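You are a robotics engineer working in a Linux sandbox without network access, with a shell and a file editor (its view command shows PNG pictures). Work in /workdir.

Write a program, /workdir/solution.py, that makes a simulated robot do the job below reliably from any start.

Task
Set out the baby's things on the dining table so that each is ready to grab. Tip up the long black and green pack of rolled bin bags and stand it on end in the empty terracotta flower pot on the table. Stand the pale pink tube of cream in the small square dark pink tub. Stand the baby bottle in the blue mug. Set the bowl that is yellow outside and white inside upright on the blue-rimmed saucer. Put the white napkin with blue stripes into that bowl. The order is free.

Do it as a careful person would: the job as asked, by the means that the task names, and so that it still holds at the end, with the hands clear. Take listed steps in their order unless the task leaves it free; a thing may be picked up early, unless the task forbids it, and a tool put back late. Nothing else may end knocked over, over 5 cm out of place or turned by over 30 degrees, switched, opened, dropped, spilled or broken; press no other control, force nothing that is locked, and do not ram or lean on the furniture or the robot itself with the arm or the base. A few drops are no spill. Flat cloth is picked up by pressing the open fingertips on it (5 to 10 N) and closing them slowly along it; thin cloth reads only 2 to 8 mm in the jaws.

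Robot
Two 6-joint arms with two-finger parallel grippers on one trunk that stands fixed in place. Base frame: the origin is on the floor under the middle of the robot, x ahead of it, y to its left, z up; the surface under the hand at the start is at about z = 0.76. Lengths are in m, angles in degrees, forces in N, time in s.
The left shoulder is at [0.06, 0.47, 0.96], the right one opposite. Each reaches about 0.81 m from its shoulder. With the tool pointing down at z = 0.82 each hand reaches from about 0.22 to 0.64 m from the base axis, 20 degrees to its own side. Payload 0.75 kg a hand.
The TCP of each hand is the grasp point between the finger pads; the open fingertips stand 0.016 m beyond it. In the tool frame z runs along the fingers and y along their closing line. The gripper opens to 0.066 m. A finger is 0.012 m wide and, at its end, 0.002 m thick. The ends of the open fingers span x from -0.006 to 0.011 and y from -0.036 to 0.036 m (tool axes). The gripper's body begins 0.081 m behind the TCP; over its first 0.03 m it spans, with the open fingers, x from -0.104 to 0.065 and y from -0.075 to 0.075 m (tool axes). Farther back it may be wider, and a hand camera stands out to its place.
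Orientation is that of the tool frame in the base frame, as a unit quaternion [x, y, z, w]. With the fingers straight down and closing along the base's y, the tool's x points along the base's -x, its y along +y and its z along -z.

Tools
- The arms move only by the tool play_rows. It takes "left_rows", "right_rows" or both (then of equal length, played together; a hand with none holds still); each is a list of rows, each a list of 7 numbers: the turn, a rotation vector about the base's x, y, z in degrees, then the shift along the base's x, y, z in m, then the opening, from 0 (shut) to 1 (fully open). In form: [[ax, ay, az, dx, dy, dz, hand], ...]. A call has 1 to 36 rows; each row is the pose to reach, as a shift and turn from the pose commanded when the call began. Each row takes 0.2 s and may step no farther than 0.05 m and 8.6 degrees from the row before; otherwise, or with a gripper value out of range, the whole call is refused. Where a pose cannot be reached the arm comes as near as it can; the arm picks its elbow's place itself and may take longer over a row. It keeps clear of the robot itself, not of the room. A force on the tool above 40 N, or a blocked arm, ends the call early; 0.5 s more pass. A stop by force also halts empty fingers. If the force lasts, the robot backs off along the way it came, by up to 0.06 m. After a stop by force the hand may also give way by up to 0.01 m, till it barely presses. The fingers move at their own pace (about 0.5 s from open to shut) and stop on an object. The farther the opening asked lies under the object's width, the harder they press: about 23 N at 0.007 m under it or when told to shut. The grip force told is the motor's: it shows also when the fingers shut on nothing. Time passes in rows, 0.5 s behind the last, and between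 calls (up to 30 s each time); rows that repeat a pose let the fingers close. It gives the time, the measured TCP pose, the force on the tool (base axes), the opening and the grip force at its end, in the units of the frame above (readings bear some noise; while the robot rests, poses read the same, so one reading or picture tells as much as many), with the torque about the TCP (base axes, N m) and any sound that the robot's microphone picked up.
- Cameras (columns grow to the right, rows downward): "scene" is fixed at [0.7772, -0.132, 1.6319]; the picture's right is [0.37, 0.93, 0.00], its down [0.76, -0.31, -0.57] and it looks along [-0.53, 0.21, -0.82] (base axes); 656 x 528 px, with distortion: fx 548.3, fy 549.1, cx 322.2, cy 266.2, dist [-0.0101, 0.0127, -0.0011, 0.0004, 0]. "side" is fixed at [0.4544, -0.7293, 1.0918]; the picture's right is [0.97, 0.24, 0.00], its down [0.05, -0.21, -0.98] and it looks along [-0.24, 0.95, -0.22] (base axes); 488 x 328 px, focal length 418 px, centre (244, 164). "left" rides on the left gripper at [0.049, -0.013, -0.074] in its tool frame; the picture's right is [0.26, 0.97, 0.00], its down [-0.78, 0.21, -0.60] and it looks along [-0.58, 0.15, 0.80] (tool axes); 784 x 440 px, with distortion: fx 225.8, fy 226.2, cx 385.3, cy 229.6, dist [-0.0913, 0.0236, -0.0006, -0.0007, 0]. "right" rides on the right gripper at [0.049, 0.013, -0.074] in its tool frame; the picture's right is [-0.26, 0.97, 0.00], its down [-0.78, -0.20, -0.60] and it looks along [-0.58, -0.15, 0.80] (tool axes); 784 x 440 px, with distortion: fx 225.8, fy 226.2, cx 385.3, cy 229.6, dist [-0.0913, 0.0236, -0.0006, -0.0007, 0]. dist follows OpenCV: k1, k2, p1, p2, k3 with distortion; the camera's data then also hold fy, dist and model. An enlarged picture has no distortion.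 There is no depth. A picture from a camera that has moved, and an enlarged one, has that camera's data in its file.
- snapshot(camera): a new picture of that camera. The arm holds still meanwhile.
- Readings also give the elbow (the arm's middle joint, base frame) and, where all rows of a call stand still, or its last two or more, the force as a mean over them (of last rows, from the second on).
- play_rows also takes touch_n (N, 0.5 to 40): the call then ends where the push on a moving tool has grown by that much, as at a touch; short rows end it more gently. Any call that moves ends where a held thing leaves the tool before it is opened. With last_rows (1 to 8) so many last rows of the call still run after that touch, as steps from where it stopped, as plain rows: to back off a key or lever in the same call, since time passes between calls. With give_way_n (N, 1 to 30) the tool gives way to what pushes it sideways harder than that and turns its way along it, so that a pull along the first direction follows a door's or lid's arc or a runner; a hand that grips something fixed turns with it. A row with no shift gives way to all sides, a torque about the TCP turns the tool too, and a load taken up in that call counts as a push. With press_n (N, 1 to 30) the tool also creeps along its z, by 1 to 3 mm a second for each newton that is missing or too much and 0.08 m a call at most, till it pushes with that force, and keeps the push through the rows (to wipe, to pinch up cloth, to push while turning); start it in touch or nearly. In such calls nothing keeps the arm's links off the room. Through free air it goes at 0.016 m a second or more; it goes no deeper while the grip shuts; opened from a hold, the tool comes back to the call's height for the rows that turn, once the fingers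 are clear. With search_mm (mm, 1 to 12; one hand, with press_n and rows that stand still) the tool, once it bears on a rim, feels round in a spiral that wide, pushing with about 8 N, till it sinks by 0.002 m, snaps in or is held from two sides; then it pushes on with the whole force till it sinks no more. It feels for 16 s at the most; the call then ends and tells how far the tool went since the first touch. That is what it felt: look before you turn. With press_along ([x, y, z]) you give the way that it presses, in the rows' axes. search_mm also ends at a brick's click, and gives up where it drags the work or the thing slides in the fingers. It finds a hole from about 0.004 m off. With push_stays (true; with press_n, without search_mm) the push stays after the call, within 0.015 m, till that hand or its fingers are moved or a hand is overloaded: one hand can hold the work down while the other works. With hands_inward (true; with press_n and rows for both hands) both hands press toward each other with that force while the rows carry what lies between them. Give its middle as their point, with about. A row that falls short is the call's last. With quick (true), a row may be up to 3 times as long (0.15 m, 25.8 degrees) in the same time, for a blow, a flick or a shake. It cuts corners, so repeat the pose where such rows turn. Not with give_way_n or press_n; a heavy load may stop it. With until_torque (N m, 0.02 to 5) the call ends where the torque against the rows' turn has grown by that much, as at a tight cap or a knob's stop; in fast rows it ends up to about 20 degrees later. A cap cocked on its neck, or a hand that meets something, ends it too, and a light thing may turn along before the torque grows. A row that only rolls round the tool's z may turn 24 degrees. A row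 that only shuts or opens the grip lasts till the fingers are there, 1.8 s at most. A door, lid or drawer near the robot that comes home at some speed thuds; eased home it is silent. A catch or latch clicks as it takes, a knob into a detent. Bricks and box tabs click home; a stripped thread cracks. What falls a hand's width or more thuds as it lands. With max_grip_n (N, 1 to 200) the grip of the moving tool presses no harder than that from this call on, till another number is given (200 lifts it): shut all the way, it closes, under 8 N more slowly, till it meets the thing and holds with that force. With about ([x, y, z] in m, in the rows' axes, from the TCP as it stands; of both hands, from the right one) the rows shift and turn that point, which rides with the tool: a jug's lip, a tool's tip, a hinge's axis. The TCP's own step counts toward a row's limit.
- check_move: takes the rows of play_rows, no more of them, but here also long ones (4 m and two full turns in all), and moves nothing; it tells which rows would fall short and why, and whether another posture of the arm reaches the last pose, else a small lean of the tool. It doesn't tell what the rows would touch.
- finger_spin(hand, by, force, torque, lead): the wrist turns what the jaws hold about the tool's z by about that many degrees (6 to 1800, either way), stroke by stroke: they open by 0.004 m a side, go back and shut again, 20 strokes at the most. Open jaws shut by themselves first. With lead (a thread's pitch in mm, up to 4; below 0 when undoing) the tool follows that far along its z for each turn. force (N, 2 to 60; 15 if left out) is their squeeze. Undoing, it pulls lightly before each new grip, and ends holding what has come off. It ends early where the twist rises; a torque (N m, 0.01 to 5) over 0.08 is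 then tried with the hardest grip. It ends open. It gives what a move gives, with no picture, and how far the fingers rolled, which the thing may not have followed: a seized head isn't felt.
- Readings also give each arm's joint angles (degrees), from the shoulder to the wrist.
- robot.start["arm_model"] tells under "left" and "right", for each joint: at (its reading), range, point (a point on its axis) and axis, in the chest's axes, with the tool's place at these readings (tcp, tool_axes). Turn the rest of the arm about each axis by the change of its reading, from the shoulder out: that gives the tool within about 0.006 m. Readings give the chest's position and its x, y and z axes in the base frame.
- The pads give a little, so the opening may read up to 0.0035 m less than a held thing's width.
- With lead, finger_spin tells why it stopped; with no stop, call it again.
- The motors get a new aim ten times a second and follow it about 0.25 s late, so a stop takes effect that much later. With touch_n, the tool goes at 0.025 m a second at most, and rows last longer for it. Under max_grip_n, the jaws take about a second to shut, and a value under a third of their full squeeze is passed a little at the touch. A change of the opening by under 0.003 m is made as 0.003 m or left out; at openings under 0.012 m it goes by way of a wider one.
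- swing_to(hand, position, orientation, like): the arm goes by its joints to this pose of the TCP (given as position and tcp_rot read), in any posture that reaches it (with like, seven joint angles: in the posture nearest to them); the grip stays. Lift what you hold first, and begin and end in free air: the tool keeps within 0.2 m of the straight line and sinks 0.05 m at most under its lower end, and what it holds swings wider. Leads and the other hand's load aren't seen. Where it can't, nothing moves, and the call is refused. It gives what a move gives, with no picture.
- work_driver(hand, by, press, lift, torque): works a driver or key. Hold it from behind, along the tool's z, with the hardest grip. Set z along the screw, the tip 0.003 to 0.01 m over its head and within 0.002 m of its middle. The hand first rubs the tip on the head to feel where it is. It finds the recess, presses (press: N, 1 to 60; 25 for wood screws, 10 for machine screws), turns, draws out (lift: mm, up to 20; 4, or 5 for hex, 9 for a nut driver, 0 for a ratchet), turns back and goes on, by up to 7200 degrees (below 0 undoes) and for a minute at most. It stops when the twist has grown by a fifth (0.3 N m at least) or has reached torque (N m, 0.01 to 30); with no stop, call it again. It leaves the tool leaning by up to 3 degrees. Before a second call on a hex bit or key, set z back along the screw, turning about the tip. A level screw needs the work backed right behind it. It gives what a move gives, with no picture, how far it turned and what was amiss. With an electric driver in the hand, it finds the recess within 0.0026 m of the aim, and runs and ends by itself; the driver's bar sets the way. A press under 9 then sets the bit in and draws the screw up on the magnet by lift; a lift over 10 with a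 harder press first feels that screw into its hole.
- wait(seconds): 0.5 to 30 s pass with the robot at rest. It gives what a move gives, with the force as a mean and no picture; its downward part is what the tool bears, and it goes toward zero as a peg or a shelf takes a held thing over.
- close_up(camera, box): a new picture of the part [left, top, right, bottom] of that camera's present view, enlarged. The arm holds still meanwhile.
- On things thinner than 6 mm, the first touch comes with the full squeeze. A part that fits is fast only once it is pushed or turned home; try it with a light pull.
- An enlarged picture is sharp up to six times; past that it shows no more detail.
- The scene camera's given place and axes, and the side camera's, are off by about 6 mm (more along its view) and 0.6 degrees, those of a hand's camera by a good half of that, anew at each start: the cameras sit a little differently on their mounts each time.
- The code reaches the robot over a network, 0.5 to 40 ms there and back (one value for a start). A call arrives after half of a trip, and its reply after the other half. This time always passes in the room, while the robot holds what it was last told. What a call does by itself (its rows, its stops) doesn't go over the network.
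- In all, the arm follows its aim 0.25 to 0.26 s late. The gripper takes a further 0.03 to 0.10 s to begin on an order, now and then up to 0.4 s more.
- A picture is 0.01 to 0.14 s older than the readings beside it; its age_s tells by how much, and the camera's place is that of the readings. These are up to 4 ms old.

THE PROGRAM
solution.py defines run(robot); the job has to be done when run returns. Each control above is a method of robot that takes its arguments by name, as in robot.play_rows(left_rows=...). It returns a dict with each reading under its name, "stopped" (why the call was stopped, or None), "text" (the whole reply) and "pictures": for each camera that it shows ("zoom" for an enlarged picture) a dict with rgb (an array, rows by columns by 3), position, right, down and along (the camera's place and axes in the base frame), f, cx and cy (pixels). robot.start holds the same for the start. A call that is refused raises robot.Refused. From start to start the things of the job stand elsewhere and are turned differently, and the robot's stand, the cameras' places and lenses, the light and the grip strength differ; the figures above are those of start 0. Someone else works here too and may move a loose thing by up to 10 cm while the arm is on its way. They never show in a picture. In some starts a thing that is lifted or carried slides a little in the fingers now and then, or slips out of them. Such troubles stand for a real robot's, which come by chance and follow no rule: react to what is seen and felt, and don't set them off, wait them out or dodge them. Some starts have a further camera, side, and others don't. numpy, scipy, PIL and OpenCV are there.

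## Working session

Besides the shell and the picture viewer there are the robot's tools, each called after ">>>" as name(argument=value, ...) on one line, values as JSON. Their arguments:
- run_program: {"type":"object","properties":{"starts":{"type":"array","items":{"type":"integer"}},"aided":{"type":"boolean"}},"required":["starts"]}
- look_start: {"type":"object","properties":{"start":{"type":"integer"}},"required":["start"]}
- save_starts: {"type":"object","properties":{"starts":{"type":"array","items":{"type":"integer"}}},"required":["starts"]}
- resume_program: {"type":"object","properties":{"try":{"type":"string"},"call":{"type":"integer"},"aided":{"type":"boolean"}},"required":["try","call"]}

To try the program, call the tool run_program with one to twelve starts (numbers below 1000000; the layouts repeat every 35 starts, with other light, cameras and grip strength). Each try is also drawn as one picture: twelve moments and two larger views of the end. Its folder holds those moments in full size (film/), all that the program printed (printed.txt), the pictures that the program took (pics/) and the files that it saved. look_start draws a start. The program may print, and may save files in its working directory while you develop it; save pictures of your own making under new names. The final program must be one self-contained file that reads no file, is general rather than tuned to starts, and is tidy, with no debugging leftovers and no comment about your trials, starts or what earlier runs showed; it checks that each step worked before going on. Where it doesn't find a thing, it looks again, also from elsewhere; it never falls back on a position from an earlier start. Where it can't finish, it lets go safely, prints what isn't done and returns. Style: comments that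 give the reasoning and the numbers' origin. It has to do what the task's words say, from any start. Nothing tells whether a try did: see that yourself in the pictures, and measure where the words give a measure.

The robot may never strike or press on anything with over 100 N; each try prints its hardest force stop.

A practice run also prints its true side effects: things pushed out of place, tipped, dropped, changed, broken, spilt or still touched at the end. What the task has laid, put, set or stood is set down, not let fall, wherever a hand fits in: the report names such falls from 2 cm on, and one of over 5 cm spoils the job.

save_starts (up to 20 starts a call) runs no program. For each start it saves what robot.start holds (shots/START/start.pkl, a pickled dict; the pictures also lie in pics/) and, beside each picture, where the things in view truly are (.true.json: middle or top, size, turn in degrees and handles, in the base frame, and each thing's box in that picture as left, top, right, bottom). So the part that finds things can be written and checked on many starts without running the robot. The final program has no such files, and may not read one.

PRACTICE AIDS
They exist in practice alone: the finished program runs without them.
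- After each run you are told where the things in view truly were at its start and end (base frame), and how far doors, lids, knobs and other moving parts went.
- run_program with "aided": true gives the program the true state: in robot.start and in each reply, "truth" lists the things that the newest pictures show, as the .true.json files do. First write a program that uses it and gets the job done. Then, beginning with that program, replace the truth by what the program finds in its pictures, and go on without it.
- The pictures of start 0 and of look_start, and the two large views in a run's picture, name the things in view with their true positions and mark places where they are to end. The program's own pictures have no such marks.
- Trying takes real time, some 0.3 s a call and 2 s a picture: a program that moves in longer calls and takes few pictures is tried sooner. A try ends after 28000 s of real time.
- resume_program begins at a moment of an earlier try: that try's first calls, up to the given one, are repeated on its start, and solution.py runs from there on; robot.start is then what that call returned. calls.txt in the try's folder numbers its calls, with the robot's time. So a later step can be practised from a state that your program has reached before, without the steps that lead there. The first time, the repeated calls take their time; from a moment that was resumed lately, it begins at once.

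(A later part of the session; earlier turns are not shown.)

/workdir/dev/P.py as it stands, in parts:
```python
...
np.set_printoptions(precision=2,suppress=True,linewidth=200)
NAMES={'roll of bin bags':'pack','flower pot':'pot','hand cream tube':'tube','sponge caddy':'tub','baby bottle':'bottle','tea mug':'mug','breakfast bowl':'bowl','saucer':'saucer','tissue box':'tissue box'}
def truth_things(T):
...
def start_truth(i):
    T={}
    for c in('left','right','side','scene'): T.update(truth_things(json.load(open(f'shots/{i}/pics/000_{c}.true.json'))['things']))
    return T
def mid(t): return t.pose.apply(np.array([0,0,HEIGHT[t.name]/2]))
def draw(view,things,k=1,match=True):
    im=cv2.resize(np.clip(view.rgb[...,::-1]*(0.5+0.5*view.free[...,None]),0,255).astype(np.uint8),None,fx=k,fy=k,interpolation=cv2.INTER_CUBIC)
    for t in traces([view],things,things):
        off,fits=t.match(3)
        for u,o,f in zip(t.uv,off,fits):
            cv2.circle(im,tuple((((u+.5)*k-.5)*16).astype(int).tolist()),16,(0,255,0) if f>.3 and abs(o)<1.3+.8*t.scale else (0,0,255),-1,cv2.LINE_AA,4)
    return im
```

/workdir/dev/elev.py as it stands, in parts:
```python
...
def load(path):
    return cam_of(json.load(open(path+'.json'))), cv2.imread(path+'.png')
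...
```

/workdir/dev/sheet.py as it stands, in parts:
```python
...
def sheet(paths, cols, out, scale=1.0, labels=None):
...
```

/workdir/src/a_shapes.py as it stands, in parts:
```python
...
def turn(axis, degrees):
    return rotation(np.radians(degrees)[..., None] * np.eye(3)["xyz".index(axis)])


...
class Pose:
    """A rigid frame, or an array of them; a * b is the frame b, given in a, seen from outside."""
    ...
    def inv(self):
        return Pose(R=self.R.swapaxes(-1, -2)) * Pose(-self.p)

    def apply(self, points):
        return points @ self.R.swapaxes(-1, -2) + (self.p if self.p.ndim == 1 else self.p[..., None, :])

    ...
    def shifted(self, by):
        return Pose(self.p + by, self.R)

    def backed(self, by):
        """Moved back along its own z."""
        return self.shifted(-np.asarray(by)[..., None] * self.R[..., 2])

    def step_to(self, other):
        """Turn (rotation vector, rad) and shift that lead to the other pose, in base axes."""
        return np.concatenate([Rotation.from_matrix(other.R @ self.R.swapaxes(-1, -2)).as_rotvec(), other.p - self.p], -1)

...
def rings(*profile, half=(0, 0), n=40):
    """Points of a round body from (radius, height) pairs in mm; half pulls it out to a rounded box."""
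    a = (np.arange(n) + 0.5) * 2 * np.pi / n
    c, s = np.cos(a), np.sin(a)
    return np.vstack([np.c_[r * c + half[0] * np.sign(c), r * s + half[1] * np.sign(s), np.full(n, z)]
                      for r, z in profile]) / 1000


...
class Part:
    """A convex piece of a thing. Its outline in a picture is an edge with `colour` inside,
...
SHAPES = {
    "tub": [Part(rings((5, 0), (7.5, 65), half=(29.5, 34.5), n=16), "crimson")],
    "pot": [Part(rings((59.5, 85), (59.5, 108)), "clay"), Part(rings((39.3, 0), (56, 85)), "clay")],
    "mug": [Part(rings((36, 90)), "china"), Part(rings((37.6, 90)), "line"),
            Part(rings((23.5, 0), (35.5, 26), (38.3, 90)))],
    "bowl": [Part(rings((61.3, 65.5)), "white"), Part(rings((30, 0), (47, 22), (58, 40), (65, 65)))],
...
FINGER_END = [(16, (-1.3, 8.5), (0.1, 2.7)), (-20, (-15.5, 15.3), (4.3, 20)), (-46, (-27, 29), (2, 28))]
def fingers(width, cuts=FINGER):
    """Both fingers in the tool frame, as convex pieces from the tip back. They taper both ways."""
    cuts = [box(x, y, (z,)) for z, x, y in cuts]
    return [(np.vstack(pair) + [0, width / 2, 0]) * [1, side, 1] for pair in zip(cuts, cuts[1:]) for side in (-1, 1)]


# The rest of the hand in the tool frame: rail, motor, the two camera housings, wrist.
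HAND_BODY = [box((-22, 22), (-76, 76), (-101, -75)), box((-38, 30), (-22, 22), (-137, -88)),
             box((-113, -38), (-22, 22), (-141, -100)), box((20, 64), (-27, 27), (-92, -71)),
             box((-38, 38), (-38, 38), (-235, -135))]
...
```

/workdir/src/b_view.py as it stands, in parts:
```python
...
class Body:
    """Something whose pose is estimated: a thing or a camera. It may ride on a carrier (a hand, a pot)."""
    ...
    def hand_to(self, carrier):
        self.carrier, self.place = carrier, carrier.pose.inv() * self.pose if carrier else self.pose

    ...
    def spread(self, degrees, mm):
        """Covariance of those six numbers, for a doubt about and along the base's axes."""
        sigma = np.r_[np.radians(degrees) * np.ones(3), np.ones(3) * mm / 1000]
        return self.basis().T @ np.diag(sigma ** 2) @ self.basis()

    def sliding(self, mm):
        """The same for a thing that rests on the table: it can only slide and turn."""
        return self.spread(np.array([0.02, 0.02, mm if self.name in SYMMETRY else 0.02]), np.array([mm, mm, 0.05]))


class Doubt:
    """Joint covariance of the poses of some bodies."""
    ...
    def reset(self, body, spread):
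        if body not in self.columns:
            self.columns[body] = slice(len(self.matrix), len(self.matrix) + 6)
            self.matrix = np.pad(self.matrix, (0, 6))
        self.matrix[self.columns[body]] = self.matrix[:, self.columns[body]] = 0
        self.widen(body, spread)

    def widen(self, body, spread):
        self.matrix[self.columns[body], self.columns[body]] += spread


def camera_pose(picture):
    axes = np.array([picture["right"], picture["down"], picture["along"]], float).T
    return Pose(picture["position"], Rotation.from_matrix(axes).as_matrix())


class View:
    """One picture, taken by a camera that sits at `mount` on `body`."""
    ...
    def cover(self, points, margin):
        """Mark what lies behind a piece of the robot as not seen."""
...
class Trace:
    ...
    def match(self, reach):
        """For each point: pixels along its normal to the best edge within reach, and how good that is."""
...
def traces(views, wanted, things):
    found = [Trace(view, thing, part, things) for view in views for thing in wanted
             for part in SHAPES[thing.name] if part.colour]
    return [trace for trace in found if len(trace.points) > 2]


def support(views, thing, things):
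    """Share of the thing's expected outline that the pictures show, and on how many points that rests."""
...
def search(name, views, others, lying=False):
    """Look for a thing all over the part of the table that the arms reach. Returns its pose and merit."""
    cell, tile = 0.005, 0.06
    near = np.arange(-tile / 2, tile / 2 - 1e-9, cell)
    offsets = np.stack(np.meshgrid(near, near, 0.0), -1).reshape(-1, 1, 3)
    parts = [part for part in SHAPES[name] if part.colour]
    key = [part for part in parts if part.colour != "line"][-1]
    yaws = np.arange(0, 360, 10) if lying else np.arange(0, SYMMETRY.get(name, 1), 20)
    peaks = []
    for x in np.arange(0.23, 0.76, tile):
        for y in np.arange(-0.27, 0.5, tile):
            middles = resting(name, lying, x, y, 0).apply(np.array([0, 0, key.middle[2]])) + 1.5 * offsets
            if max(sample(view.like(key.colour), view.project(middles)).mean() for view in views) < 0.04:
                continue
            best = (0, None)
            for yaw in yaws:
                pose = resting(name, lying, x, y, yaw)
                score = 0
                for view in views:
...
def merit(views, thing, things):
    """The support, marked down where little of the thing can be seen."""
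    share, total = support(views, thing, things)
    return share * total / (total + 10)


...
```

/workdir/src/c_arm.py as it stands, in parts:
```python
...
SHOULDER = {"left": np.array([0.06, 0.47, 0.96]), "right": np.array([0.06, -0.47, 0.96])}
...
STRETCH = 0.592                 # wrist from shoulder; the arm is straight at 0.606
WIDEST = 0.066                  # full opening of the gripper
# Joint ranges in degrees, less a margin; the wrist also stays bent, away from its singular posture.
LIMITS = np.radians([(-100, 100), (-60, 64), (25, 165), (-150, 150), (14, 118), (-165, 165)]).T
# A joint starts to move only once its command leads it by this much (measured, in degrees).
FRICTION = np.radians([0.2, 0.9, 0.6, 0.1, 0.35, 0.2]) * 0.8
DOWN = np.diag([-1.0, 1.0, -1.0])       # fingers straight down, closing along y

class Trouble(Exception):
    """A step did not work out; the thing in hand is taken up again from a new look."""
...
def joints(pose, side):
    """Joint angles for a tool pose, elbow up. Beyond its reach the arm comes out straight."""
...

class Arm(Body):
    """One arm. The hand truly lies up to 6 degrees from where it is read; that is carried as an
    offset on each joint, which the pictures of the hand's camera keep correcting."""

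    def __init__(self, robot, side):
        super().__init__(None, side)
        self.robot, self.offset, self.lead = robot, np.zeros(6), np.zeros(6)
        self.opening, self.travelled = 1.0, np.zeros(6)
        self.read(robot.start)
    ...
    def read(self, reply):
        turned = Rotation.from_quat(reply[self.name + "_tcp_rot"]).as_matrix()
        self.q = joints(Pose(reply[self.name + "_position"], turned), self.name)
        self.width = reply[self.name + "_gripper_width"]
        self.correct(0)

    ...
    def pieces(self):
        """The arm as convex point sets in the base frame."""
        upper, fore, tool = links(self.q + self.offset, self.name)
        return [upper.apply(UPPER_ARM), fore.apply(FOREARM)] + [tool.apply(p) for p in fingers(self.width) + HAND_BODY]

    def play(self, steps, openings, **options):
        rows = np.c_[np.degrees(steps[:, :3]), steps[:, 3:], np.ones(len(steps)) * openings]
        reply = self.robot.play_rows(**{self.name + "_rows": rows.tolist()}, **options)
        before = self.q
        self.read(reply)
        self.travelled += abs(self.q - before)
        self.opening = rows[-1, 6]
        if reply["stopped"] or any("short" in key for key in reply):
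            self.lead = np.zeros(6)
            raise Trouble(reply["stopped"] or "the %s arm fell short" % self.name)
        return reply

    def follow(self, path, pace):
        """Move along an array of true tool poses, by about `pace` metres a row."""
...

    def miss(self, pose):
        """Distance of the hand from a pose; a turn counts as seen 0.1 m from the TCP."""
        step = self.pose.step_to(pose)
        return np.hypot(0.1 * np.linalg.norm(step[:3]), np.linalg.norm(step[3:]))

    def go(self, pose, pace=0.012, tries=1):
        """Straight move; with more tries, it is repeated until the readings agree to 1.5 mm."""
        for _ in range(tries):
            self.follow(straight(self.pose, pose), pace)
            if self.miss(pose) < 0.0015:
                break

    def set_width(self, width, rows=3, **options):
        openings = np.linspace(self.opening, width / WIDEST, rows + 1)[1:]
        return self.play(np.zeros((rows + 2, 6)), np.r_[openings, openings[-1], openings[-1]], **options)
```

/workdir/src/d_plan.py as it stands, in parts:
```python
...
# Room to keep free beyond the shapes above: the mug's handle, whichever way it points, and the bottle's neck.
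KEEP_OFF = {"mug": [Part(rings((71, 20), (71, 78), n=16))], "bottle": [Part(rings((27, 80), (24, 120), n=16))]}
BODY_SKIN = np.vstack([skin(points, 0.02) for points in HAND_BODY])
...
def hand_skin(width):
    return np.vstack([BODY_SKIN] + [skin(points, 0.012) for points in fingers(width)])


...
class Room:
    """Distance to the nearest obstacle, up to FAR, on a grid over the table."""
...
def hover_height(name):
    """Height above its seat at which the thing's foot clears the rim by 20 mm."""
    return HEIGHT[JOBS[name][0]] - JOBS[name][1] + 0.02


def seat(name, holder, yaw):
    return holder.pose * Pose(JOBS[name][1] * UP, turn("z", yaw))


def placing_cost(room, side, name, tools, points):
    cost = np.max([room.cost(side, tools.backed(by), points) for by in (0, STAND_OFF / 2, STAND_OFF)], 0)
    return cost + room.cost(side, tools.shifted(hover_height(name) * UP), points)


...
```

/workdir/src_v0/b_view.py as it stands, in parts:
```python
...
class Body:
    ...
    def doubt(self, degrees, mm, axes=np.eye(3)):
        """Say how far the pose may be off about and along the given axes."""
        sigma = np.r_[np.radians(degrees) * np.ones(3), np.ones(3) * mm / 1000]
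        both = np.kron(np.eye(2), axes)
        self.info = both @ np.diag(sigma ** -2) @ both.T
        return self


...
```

```bash
cd /workdir; python3 - <<'E'
s=open('/workdir/src/a_shapes.py').read()
s=s.replace('''

# The rest of the hand in the tool frame''','''

WIDEST = 0.066      # full opening of the gripper
SHAPES["fingers"] = [Part(points, "black" if i < 2 else None) for i, points in enumerate(fingers(WIDEST, FINGER_END))]

# The rest of the hand in the tool frame''')
open('/workdir/src/a_shapes.py','w').write(s)
s=open('/workdir/src/c_arm.py').read()
s=s.replace('WIDEST = 0.066                  # full opening of the gripper\n','')
open('/workdir/src/c_arm.py','w').write(s)
s=open('/workdir/src/d_plan.py').read()
s=s.replace('Part(rings((71, 20), (71, 78), n=16))','Part(rings((50, 18), (70, 38), (70, 60), (52, 77), n=16))')
open('/workdir/src/d_plan.py','w').write(s)
E
cat > src/e_world.py <<'E'


# ------------------------------------------------------------ what is where

# Things in the order in which they are sought: those of a colour of their own first.
PLAIN, OTHERS = ["pot", "tub", "tissue box", "tube", "bottle", "mug"], ["saucer", "bowl", "pack"]
FOUND = 0.33        # merit from which a thing counts as seen; wrong places stay under 0.3


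class World:
    """The poses of all things, cameras and hands, kept up to date from pictures."""

    def __init__(self, robot):
        self.robot, self.things = robot, {}
        pictures = robot.start["pictures"]
        self.arms = {side: Arm(robot, side) for side in SHOULDER}
        self.cameras = [Body(camera_pose(pictures[name]), name) for name in ("scene", "side") if name in pictures]
        # The task sheet's figures for the cameras; for the joints, what adds up to its 2 to 6 degrees.
        self.doubt = Doubt({camera: np.diag(np.r_[np.radians([0.6] * 3), 0.005, 0.005, 0.01] ** 2) for camera in self.cameras})
        for arm in self.arms.values():
            self.doubt.reset(arm, np.diag(np.radians([1.5, 2, 2.5, 3, 3.5, 2.5]) ** 2))
            self.seat_camera(arm, pictures[arm.name])
        views = [self.view(body, pictures[body.name]) for body in self.cameras + list(self.arms.values())]
        for name in PLAIN:
            self.seek(name, views[:1])
        for count in range(2, len(views) + 1):      # each further camera is lined up on what is known so far
            newest = views[count - 1]
            fit(views[:count], self.all(), self.all(), self.doubt, (10, 6, 4), {newest.body: aim(newest, self.all())})
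        self.review(views)

    def all(self, *but):
        return [thing for name, thing in self.things.items() if name not in but]

    @staticmethod
    def seat_camera(arm, picture):
        """Find how the hand's camera truly sits, from the fingertips in its picture."""
        view, tips = View(picture, Body(arm.pose), arm.mount), Body(arm.pose, "fingers")
        fit([view], [tips], [tips], Doubt({tips: tips.spread(0.35, 3.5)}), (12, 8, 4, 3))
        arm.mount = tips.pose.inv() * view.pose

    def view(self, body, picture=None):
        picture = picture or self.robot.snapshot(camera=body.name)["pictures"][body.name]
        view = View(picture, body, body.mount if isinstance(body, Arm) else Pose())
        for arm in self.arms.values():
            for points in map(arm.pose.apply, fingers(arm.width)) if arm is body else arm.pieces():
                view.cover(points, 7 if arm is body else 3)
        return view

    def look(self, arm):
        """Correct all poses from new pictures of the fixed cameras and of this hand's."""
        for each in self.arms.values():     # the joints' offsets change a little with the posture
            self.doubt.widen(each, np.diag((np.radians(0.1) + 0.015 * np.minimum(each.travelled, 0.7)) ** 2))
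            each.travelled = np.zeros(6)
        for thing in self.all():
            self.doubt.widen(thing, thing.spread(3, 3) if thing.carrier is arm else thing.sliding(0.7))
        views = [self.view(body) for body in self.cameras + [arm]]
        fit(views, self.all(), self.all(), self.doubt, (10, 6, 4, 3))
        self.review(views)
        return views

    def review(self, views):
        """Seek anew what is still missing, or does not show where it should."""
        changed = False
        for name in PLAIN + OTHERS:
            thing = self.things.get(name)
            if thing is None:
                changed |= self.seek(name, views)
            elif not thing.carrier:
                share, total = support(views, thing, self.all())
                changed |= share < 0.5 and total > 8 and self.seek(name, views)
        if changed:
            fit(views, self.all(), self.all(), self.doubt, (6, 4, 3))

    def seek(self, name, views):
        """Search the table for a thing, and take it to be there if that fits better than its old place."""
        others = self.all(name)
        needed = max(FOUND, merit(views, self.things[name], self.all()) + 0.1 if name in self.things else 0)
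        pose, score = search(name, views, others, lying=name == "pack")
        if score < 0.5 and name in ("tube", "bottle") and name in self.things:      # it may have fallen over
            pose, score = max((pose, score), search(name, views, others, lying=True), key=lambda pair: pair[1])
        if score < needed:
            return False
        thing = self.things.setdefault(name, Body(pose, name))
        thing.carrier, thing.place = None, pose
        self.doubt.reset(thing, thing.sliding(25))
        return True
E
cat > dev/s1.py <<'E'
import sys; sys.path.insert(0,'dev')
from P import *; from sheet import sheet
class R: pass
noside='noside' in sys.argv
for i in ([int(a) for a in sys.argv[1:] if a.isdigit()] or range(40)):
    r=R(); r.start=pickle.load(open(f'shots/{i}/start.pkl','rb')); T=start_truth(i)
    if noside: del r.start['pictures']['side']
    t0=time.time(); w=World(r); dt=time.time()-t0
    views=[w.view(b,r.start['pictures'][b.name]) for b in w.cameras+list(w.arms.values())]
    s='%2d'%i
    E=[mid(t)-mid(T[n]) for n,t in w.things.items() if n in T]; m=np.median(E,0)
    for n in PLAIN+OTHERS:
        if n not in w.things: s+=' %s  MISSING '%n[:4]; continue
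        e=1000*np.linalg.norm(mid(w.things[n])-mid(T[n])-m) if n in T else -1
        s+=' %s %3d %.2f%s'%(n[:4],e,merit(views,w.things[n],w.all()),'!' if e>8 else ' ')
    print(s,'shift',(m[:2]*1000).round(),'%.1fs'%dt)
    if 'draw' in sys.argv: sheet([draw(v,w.all()) for v in views],2,'view/s1.png')
E
python3 dev/s1.py
```

```text
 0 pot   0 0.83  tub   0 0.77  tiss  MISSING  tube   0 0.74  bott   0 0.69  mug   0 0.75  sauc   0 0.82  bowl   1 0.80  pack   8 0.64! shift [2. 4.] 8.1s
 1 pot   0 0.84  tub   0 0.83  tiss  MISSING  tube   0 0.77  bott   1 0.70  mug   0 0.66  sauc   0 0.83  bowl   1 0.83  pack   1 0.56  shift [ 3. -2.] 6.9s
 2 pot   0 0.85  tub   0 0.82  tiss  MISSING  tube   0 0.57  bott   0 0.61  mug   1 0.66  sauc   1 0.82  bowl   1 0.81  pack   0 0.59  shift [-8.  4.] 15.9s
 3 pot   0 0.83  tub   0 0.71  tiss   0 0.63  tube   0 0.75  bott   1 0.64  mug   1 0.74  sauc   1 0.83  bowl   0 0.75  pack   0 0.65  shift [-8.  4.] 8.3s
 4 pot   0 0.88  tub   0 0.86  tiss  MISSING  tube   0 0.79  bott   1 0.71  mug   0 0.74  sauc   1 0.77  bowl   1 0.81  pack   0 0.52  shift [0. 7.] 6.3s
 5 pot   0 0.87  tub   1 0.78  tiss  MISSING  tube   0 0.80  bott   0 0.63  mug   0 0.67  sauc   0 0.85  bowl   0 0.80  pack   3 0.60  shift [-7.  6.] 12.5s
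 6 pot   0 0.84  tub   0 0.73  tiss   2 0.60  tube   0 0.74  bott   1 0.65  mug   0 0.72  sauc   0 0.74  bowl   0 0.85  pack   0 0.61  shift [4. 2.] 11.1s
 7 pot   0 0.86  tub   0 0.77  tiss 111 0.29! tube   1 0.81  bott   2 0.71  mug   2 0.75  sauc   1 0.59  bowl   1 0.85  pack   1 0.73  shift [-10.   5.] 6.4s
 8 pot   1 0.92  tub   0 0.71  tiss  MISSING  tube   1 0.70  bott   3 0.51  mug   0 0.59  sauc   2 0.85  bowl   1 0.78  pack   0 0.35  shift [7. 3.] 10.7s
 9 pot   0 0.89  tub   0 0.75  tiss  MISSING  tube   0 0.83  bott   0 0.73  mug   0 0.72  sauc   0 0.74  bowl   0 0.78  pack   1 0.59  shift [2. 1.] 14.6s
10 pot   0 0.89  tub   0 0.80  tiss  MISSING  tube   0 0.78  bott   1 0.61  mug   0 0.66  sauc   1 0.76  bowl   1 0.72  pack   2 0.64  shift [-4. -1.] 17.2s
11 pot   0 0.88  tub   0 0.78  tiss  MISSING  tube   0 0.85  bott   0 0.64  mug   1 0.61  sauc   1 0.52  bowl   1 0.79  pack   0 0.50  shift [-4.  1.] 7.3s
12 pot   0 0.84  tub   0 0.76  tiss  MISSING  tube   0 0.80  bott   1 0.70  mug   0 0.73  sauc   0 0.70  bowl   0 0.79  pack   0 0.65  shift [ 6. -2.] 9.6s
13 pot   0 0.83  tub   0 0.74  tiss   3 0.58  tube   2 0.78  bott   3 0.70  mug   1 0.68  sauc   3 0.83  bowl   1 0.79  pack   0 0.49  shift [-1. -0.] 11.2s
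14 pot   1 0.85  tub   0 0.80  tiss  MISSING  tube   0 0.77  bott   0 0.66  mug   0 0.73  sauc   0 0.79  bowl   0 0.75  pack   0 0.67  shift [4. 6.] 12.4s
15 pot   0 0.83  tub   0 0.74  tiss  MISSING  tube   0 0.82  bott   1 0.59  mug   0 0.73  sauc   0 0.67  bowl   1 0.81  pack   1 0.66  shift [ 3. -2.] 6.7s
16 pot   1 0.90  tub   1 0.50  tiss  -1 0.54  tube   0 0.74  bott   1 0.74  mug   1 0.66  sauc   2 0.74  bowl   3 0.84  pack   0 0.57  shift [ -4. -10.] 12.3s
17 pot   0 0.84  tub   0 0.78  tiss   2 0.58  tube   0 0.68  bott   1 0.59  mug   2 0.65  sauc   2 0.76  bowl   3 0.74  pack   0 0.64  shift [-7.  0.] 11.4s
18 pot   0 0.85  tub   0 0.75  tiss   0 0.65  tube   0 0.66  bott   1 0.71  mug   1 0.69  sauc   0 0.87  bowl   2 0.73  pack   1 0.61  shift [-1. -3.] 8.3s
19 pot   1 0.86  tub   0 0.79  tiss  MISSING  tube   0 0.82  bott   1 0.79  mug   0 0.77  sauc   0 0.76  bowl   0 0.85  pack  MISSING  shift [-0.  6.] 8.6s
20 pot   0 0.84  tub   0 0.78  tiss  MISSING  tube   0 0.64  bott   0 0.66  mug   0 0.74  sauc   0 0.89  bowl   1 0.68  pack   0 0.73  shift [-4.  3.] 7.8s
21 pot   0 0.86  tub   0 0.76  tiss  MISSING  tube   0 0.75  bott   0 0.66  mug   1 0.73  sauc   1 0.84  bowl   1 0.78  pack   2 0.69  shift [-2. -2.] 15.4s
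22 pot   0 0.83  tub   0 0.81  tiss   4 0.55  tube   1 0.71  bott   2 0.70  mug   1 0.70  sauc   2 0.83  bowl   2 0.80  pack   1 0.69  shift [-5. -4.] 7.7s
23 pot   0 0.77  tub   0 0.68  tiss  MISSING  tube   1 0.58  bott   2 0.68  mug   2 0.61  sauc   0 0.84  bowl   0 0.66  pack  14 0.37! shift [-4.  1.] 16.7s
24 pot   0 0.81  tub   0 0.76  tiss   0 0.60  tube   0 0.71  bott   0 0.69  mug   0 0.76  sauc   0 0.79  bowl   2 0.76  pack   0 0.71  shift [-7.  3.] 17.1s
25 pot   0 0.86  tub   0 0.84  tiss  -1 0.52  tube   0 0.87  bott   0 0.64  mug   0 0.62  sauc   0 0.71  bowl   0 0.75  pack   1 0.72  shift [-3. -2.] 10.5s
26 pot   0 0.68  tub   0 0.76  tiss   1 0.63  tube   0 0.67  bott   0 0.69  mug   0 0.71  sauc   1 0.68  bowl   0 0.76  pack   0 0.71  shift [ 1. -2.] 16.8s
27 pot   0 0.85  tub   0 0.74  tiss   0 0.52  tube   0 0.71  bott   0 0.68  mug   1 0.73  sauc   0 0.82  bowl   1 0.76  pack   1 0.69  shift [-4.  0.] 16.4s
28 pot   0 0.87  tub   0 0.74  tiss  -1 0.48  tube   1 0.51  bott   2 0.67  mug   1 0.75  sauc   3 0.72  bowl   2 0.83  pack   2 0.65  shift [ 0. -2.] 7.4s
29 pot   1 0.83  tub   0 0.75  tiss  MISSING  tube   0 0.72  bott   1 0.64  mug   2 0.66  sauc   3 0.80  bowl   3 0.79  pack   3 0.59  shift [-5.  2.] 15.7s
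30 pot   0 0.82  tub   0 0.58  tiss  -1 0.52  tube   0 0.69  bott   1 0.61  mug   1 0.65  sauc   2 0.79  bowl   2 0.77  pack  12 0.64! shift [ 0. -2.] 10.3s
31 pot   0 0.89  tub   1 0.69  tiss  MISSING  tube   2 0.52  bott   1 0.64  mug   1 0.73  sauc   2 0.81  bowl   1 0.86  pack   1 0.63  shift [-5.  4.] 7.5s
32 pot   0 0.86  tub   0 0.83  tiss  MISSING  tube   0 0.61  bott   0 0.72  mug   0 0.75  sauc   0 0.78  bowl   0 0.84  pack   1 0.55  shift [-8.  2.] 9.4s
33 pot   0 0.87  tub   0 0.78  tiss  MISSING  tube   2 0.65  bott   2 0.72  mug   2 0.72  sauc   3 0.82  bowl   2 0.78  pack   1 0.66  shift [ 0. -6.] 9.1s
34 pot   1 0.83  tub   1 0.78  tiss   4 0.61  tube   1 0.85  bott   3 0.75  mug   3 0.75  sauc   3 0.81  bowl   3 0.70  pack   2 0.70  shift [-10.   1.] 11.7s
35 pot   0 0.85  tub   0 0.74  tiss  MISSING  tube   0 0.78  bott   1 0.74  mug   1 0.72  sauc   3 0.79  bowl   0 0.78  pack  13 0.61! shift [-5.  1.] 7.0s
36 pot   1 0.84  tub   1 0.84  tiss  MISSING  tube   0 0.67  bott   0 0.69  mug   0 0.69  sauc   1 0.74  bowl   2 0.68  pack  23 0.39! shift [13. -7.] 9.8s
37 pot   1 0.87  tub   1 0.82  tiss  MISSING  tube   1 0.60  bott   3 0.65  mug   1 0.64  sauc   3 0.67  bowl   3 0.70  pack   1 0.65  shift [-10.   0.] 8.6s
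38 pot   0 0.88  tub   0 0.79  tiss   1 0.59  tube   0 0.79  bott   0 0.63  mug   1 0.75  sauc   0 0.84  bowl   0 0.80  pack   1 0.66  shift [2. 1.] 8.9s
39 pot   0 0.88  tub   0 0.85  tiss  MISSING  tube   0 0.80  bott   0 0.71  mug   0 0.74  sauc   0 0.73  bowl   1 0.76  pack  MISSING  shift [-2.  4.] 11.0s
```

```bash
cd /workdir; sed -i 's/for y in np.arange(-0.27, 0.5, tile)/for y in np.arange(-0.27, 0.6, tile)/' src/b_view.py
cat > src/f_job.py <<'E'


# ------------------------------------------------------------------ the job

# An idle hand waits over the base plate, out of the other arm's way and of the cameras' view of the table.
REST = {side: Pose((0.17, 0.24 * sign, 1.06), turn("z", -45 * sign) @ DOWN) for side, sign in (("left", 1), ("right", -1))}
GRIP_WIDTH = {"tube": (0.015, 0.05), "bottle": (0.04, 0.058), "pack": (0.035, 0.06), "bowl": (0.0012, 0.02)}


def held_by(world, arm):
    return [thing for thing in world.all() if thing.carrier is arm]


def travel(world, arm, goal):
    """Take the hand, and what it holds, to a pose along a clear route."""
    load = held_by(world, arm)
    room = Room([thing for thing in world.all() if thing not in load])
    points = np.vstack([hand_skin(arm.width if load else max(arm.width, arm.opening * WIDEST))]
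                       + [thing.place.apply(SKINS[thing.name]) for thing in load])
    cost, path = plan_route(arm.name, arm.pose, goal, room, points)
    arm.follow(path, 0.02 if load else 0.03)


def rest(world, arm):
    if arm.miss(REST[arm.name]) > 0.05:
        travel(world, arm, REST[arm.name])


def pick_up(world, name, failed):
    thing, holder = world.things[name], world.things[JOBS[name][0]]
    for _ in range(4):
        plan = plan_move(thing, holder, world.all(name), failed)
        if plan.side is None:
            raise Trouble("no way to take the %s is in reach" % name)
        arm, grasp = world.arms[plan.side], thing.pose * plan.grip
        for other in world.arms.values():
            if other is not arm:
                rest(world, other)
        arm.opening = plan.width / WIDEST
        travel(world, arm, grasp.backed(STAND_OFF))
        for distance in (STAND_OFF / 2, 0, None):
            world.look(arm)
            if apart(grasp, thing.pose * plan.grip) > 0.015:
                break
            if distance is None:
                break
            arm.go((thing.pose * plan.grip).backed(distance), tries=2)
        else:
            continue
        if distance is None:
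            break
        arm.go(grasp.backed(STAND_OFF))
    else:
        raise Trouble("the %s keeps moving" % name)
    failed.append(plan)
    if arm.miss(thing.pose * plan.grip) > 0.003:
        arm.go(thing.pose * plan.grip, tries=2)
    arm.set_width(0, max_grip_n=JOBS[name][2])
    low, high = GRIP_WIDTH[name]
    if not low < arm.width < high:
        raise Trouble("the fingers missed the %s" % name)
    thing.hand_to(arm)
    world.doubt.reset(thing, thing.spread(3, 3))
    arm.go(arm.pose.shifted(LIFT * UP))
    world.look(arm)
    return arm, plan


def set_down(world, name, arm, plan):
    thing, holder = world.things[name], world.things[JOBS[name][0]]
    end = OTHER_END if name == "pack" and thing.place.inv().p[2] < HEIGHT[name] / 2 else Pose()

    def goal(yaw):
        return seat(name, holder, yaw) * end * thing.place.inv()

    room = Room(world.all(name))
    cost = placing_cost(room, arm.name, name, goal(YAWS), hand_skin(plan.width))
    yaw = YAWS[np.argmin(cost + 0.5 * abs(joints(goal(YAWS), arm.name) - arm.q).max(1))]
    travel(world, arm, goal(yaw).shifted(hover_height(name) * UP))
    for _ in range(3):
        world.look(arm)
        target = goal(yaw).shifted((hover_height(name) - 0.01) * UP)
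        near = arm.miss(goal(yaw).shifted((arm.pose.p - goal(yaw).p)[2] * UP)) < 0.004
        if near:
            break
        arm.go(target, tries=2)
    if name != "bowl":
        arm.go(goal(yaw).shifted(0.025 * UP))
        world.look(arm)
    arm.go(goal(yaw).shifted(-0.002 * UP), 0.006)
    world.look(arm)
    arm.set_width(plan.width)
    thing.hand_to(holder)
    arm.go(arm.pose.backed(STAND_OFF))
    world.doubt.reset(thing, thing.spread(5, 5))
    world.look(arm)


def run(robot):
    world = World(robot)
    for name in JOBS:
        try:
            set_down(world, name, *pick_up(world, name, []))
        except Trouble as trouble:
            print(trouble)
            return
    for arm in world.arms.values():
        rest(world, arm)
E
python3 - <<'E'
s=open('/workdir/src/c_arm.py').read()
s=s.replace('''    def miss(self, pose):
        """Distance of the hand from a pose; a turn counts as seen 0.1 m from the TCP."""
        step = self.pose.step_to(pose)
        return np.hypot(0.1 * np.linalg.norm(step[:3]), np.linalg.norm(step[3:]))
''','''    def miss(self, pose):
        return apart(self.pose, pose)
''')
s=s.replace('''class Arm(Body):''','''def apart(a, b):
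    """Distance between two poses; a turn counts as it shows 0.1 m from the origin."""
    step = a.step_to(b)
    return np.hypot(0.1 * np.linalg.norm(step[:3]), np.linalg.norm(step[3:]))


class Arm(Body):''')
open('/workdir/src/c_arm.py','w').write(s)
E
cat > dev/debug.py <<'E'


# ======================= development wrapper (not part of the final program)
import pickle as _pk, traceback as _tb, time as _time
np.set_printoptions(precision=1, suppress=True, linewidth=200)
_NAMES={'roll of bin bags':'pack','flower pot':'pot','hand cream tube':'tube','sponge caddy':'tub','baby bottle':'bottle','tea mug':'mug','breakfast bowl':'bowl','saucer':'saucer','tissue box':'tissue box','napkin':'napkin'}
_L=open('log.txt','w',buffering=1); _D={'truth':{}, 'n':0, 't':0, 'moves':[], 'looks':0, 'calls':0}
def _log(*a): print('%5.1f #%d'%(_D['t'],_D['calls']),*a,file=_L)
class _Spy:
    def __init__(s,r): s.r=r; s.start=r.start; s.Refused=r.Refused; s._t(r.start)
    def _t(s,o):
        _D['t']=o.get('t',_D['t'])
        for t in o.get('truth',[]) or []:
            if t['name'] in _NAMES: _D['truth'][_NAMES[t['name']]]=dict(t,n=_D['looks'])
    def __getattr__(s,k):
        f=getattr(s.r,k)
        def g(**kw):
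            _D['calls']+=1; o=f(**kw); s._t(o)
            if k=='play_rows' and (o['stopped'] or any('short' in x for x in o) or 'sound' in o['text'].lower() or 'press_n' in kw): _log('REPLY',o['text'].replace('\n',' | ')[:(900 if 'press_n' in kw else 330)])
            return o
        return g
def _mid(t): return t.pose.apply(np.array([0,0,HEIGHT[t.name]/2]))
def _draw(view,things):
    im=np.clip(view.rgb[...,::-1]*(0.6+0.4*view.free[...,None]),0,255).astype(np.uint8).copy()
    for t in traces([view],things,things):
        off,fits=t.match(3)
        for u,o,f in zip(t.uv,off,fits):
            cv2.circle(im,tuple((u*16).astype(int).tolist()),16,(0,255,0) if f>.3 and abs(o)<1.3+.8*t.scale else (0,0,255),-1,cv2.LINE_AA,4)
    return im
_look=World.look
def _look2(self,arm,*a,**k):
    _D['looks']+=1; before=arm.pose; st={n:(t.pose,t.carrier and t.carrier.name) for n,t in self.things.items()}
    views=_look(self,arm,*a,**k)
    s=before.step_to(arm.pose); txt=''
    ref=[]
    for n,t in self.things.items():
        T=_D['truth'].get(n)
        if T and 'centre' in T and T['n']==_D['looks']:
            c=np.array(T['centre'],float)
            if n=='mug': c[:2]-=.0143*np.array([np.cos(np.radians(T['yaw'])),np.sin(np.radians(T['yaw']))])
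            ref.append((n,_mid(t)-c,T))
    m=np.median([r[1] for r in ref],0)*[1,1,0] if ref else 0
    for n,e,T in ref:
        t=self.things[n]
        if t.carrier or np.linalg.norm((e-m)[:2])>.003: txt+=' | %s%s err %s tilt %.0f/%s z %.3f'%(n,'*' if t.carrier else '',(e-m)*1000,np.degrees(np.arccos(min(1,abs(t.pose.R[2,2])))),T.get('tilt'),T['centre'][2])
    for n,t in self.things.items():
        if t.carrier: txt+=' sup %s %.2f/%d'%((n,)+support(views,t,self.all()))
    _log('look',_D['looks'],arm.name,'hand by',np.degrees(s[:3]),s[3:]*1000,'shift',np.round(m*1000,0),txt)
    ims=[_draw(v,self.all()) for v in views]; H=max(i.shape[0] for i in ims)
    cv2.imwrite('look%03d.jpg'%_D['looks'],np.hstack([np.pad(i,((0,H-i.shape[0]),(0,0),(0,0))) for i in ims]),[1,80])
    return views
World.look=_look2
_seek=World.seek
def _seek2(self,name,views):
    old=self.things.get(name); old=old and _mid(old); r=_seek(self,name,views)
    if old is not None or not r: _log('seek',name,r,old is not None and (old*1000,_mid(self.things[name])*1000))
    return r
World.seek=_seek2
_follow=Arm.follow
def _follow2(self,path,pace,*a,**k):
    q0,l0=self.q.copy(),self.lead.copy()
    try: return _follow(self,path,pace,*a,**k)
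    finally:
        s=path[-1].step_to(self.pose); want=joints(path[-1],self.name)-self.offset
        _D['moves'].append((self.name,q0,l0,want,self.lead.copy(),self.q.copy(),self.width))
        _log('  move',self.name,'to',path[-1].p*1000,'tilt %.0f'%np.degrees(np.arccos(-path[-1].R[2,2].clip(-1,1))),'len %.0f'%(1000*np.linalg.norm(np.diff(path.p,axis=0),axis=1).sum()),'top %.0f'%(1000*path.p[:,2].max()),'err',np.degrees(s[:3]),s[3:]*1000,'w %.1f'%(self.width*1000))
Arm.follow=_follow2
_sw=Arm.set_width
def _sw2(self,width,*a,**k):
    p=self.pose; r=_sw(self,width,*a,**k); _log('  width %.0f -> %.1f'%(width*1000,self.width*1000),'force',r[self.name+'_grasp_force'],'hand moved',(self.pose.p-p.p)*1000); return r
Arm.set_width=_sw2
_pm=plan_move
def plan_move(thing,*a,**k):
    p=_pm(thing,*a,**k); _log('PLAN',thing.name,p.side,'cost %.1f'%p.cost,p.side and ((thing.pose*p.grip).R[:,2]*100,p.grip.p*1000,p.width)); return p
_pr=plan_route
def plan_route(*a,**k):
    r=_pr(*a,**k)
    if r[0]>15: _log('  route cost %.1f'%r[0])
    return r
_run=run
def run(robot):
    t0=_time.time()
    try: _run(_Spy(robot))
    except Exception: _log(_tb.format_exc()); print(_tb.format_exc()[-600:])
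    _pk.dump(_D,open('dbg.pkl','wb')); _log('END real %.0f s'%(_time.time()-t0))
E
cat > build.sh <<'E'
#!/bin/bash
cd /workdir
if [ "$1" = final ]; then cat src/[a-z]_*.py > solution.py; else cat src/[a-z]_*.py $1 dev/debug.py > solution.py; fi
python3 -c "import ast;ast.parse(open('solution.py').read())" && wc -l solution.py
E
chmod +x build.sh; ./build.sh
```

```text
1073 solution.py
```

>>> run_program(starts=[12], aided=true)

```text
start 12: the program ran to its end; ended at 149 s after 99 calls; force stops 0; side effects: bin bag roll is still touched; picture: runs/007_start12/film.png
truly, at the start (base frame, m): roll of bin bags middle [0.279, 0.16, 0.786], turned -90.0 degrees; flower pot top [0.401, 0.15, 0.767], turned -4.0 degrees; hand cream tube middle [0.296, -0.04, 0.815], turned -24.0 degrees; pink caddy top [0.424, 0.025, 0.764], turned -83.0 degrees; baby bottle middle [0.287, -0.15, 0.842], turned -61.0 degrees; tea mug top [0.418, -0.142, 0.765], turned 154.0 degrees; breakfast bowl middle [0.591, 0.056, 0.793], turned -99.0 degrees; saucer middle [0.316, 0.385, 0.769], turned 4.0 degrees; napkin middle [0.481, 0.421, 0.762], its own corners [[0.397, 0.47, 0.76], [0.397, 0.47, 0.761], [0.396, 0.469, 0.761], [0.397, 0.47, 0.761]], 28% lying open; tea mug middle [0.405, -0.136, 0.805], turned 154.0 degrees; sponge caddy middle [0.424, 0.025, 0.792], turned -83.0 degrees; flower pot middle [0.401, 0.15, 0.814], turned -4.0 degrees
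truly, at the end (base frame, m): roll of bin bags middle [0.284, 0.155, 0.842], turned -96.0 degrees; flower pot top [0.401, 0.15, 0.767], turned -4.0 degrees; hand cream tube middle [0.422, 0.024, 0.819], turned 8.0 degrees; baby bottle middle [0.418, -0.142, 0.854], turned -53.0 degrees; tea mug top [0.418, -0.142, 0.765], turned 154.0 degrees; breakfast bowl middle [0.591, 0.056, 0.793], turned -99.0 degrees; saucer middle [0.316, 0.385, 0.769], turned 4.0 degrees; napkin middle [0.481, 0.421, 0.762], its own corners [[0.397, 0.47, 0.76], [0.397, 0.47, 0.761], [0.396, 0.469, 0.761], [0.397, 0.47, 0.761]], 28% lying open; flower pot middle [0.401, 0.15, 0.814], turned -4.0 degrees; sponge caddy middle [0.424, 0.025, 0.792], turned -83.0 degrees; tissue middle [0.425, 0.545, 0.837], its own corners [[0.336, 0.588, 0.828], [0.346, 0.481, 0.837], [0.515, 0.503, 0.828], [0.505, 0.608, 0.836]], 84% lying open; tea mug middle [0.405, -0.136, 0.805], turned 154.0 degrees; tissue box middle [0.425, 0.545, 0.794], turned -90.0 degrees; pompom toy middle [0.634, 0.441, 0.79]
stopped in row 9 (left hand): the held thing left the tool; the commanded pose is now the measured one
```

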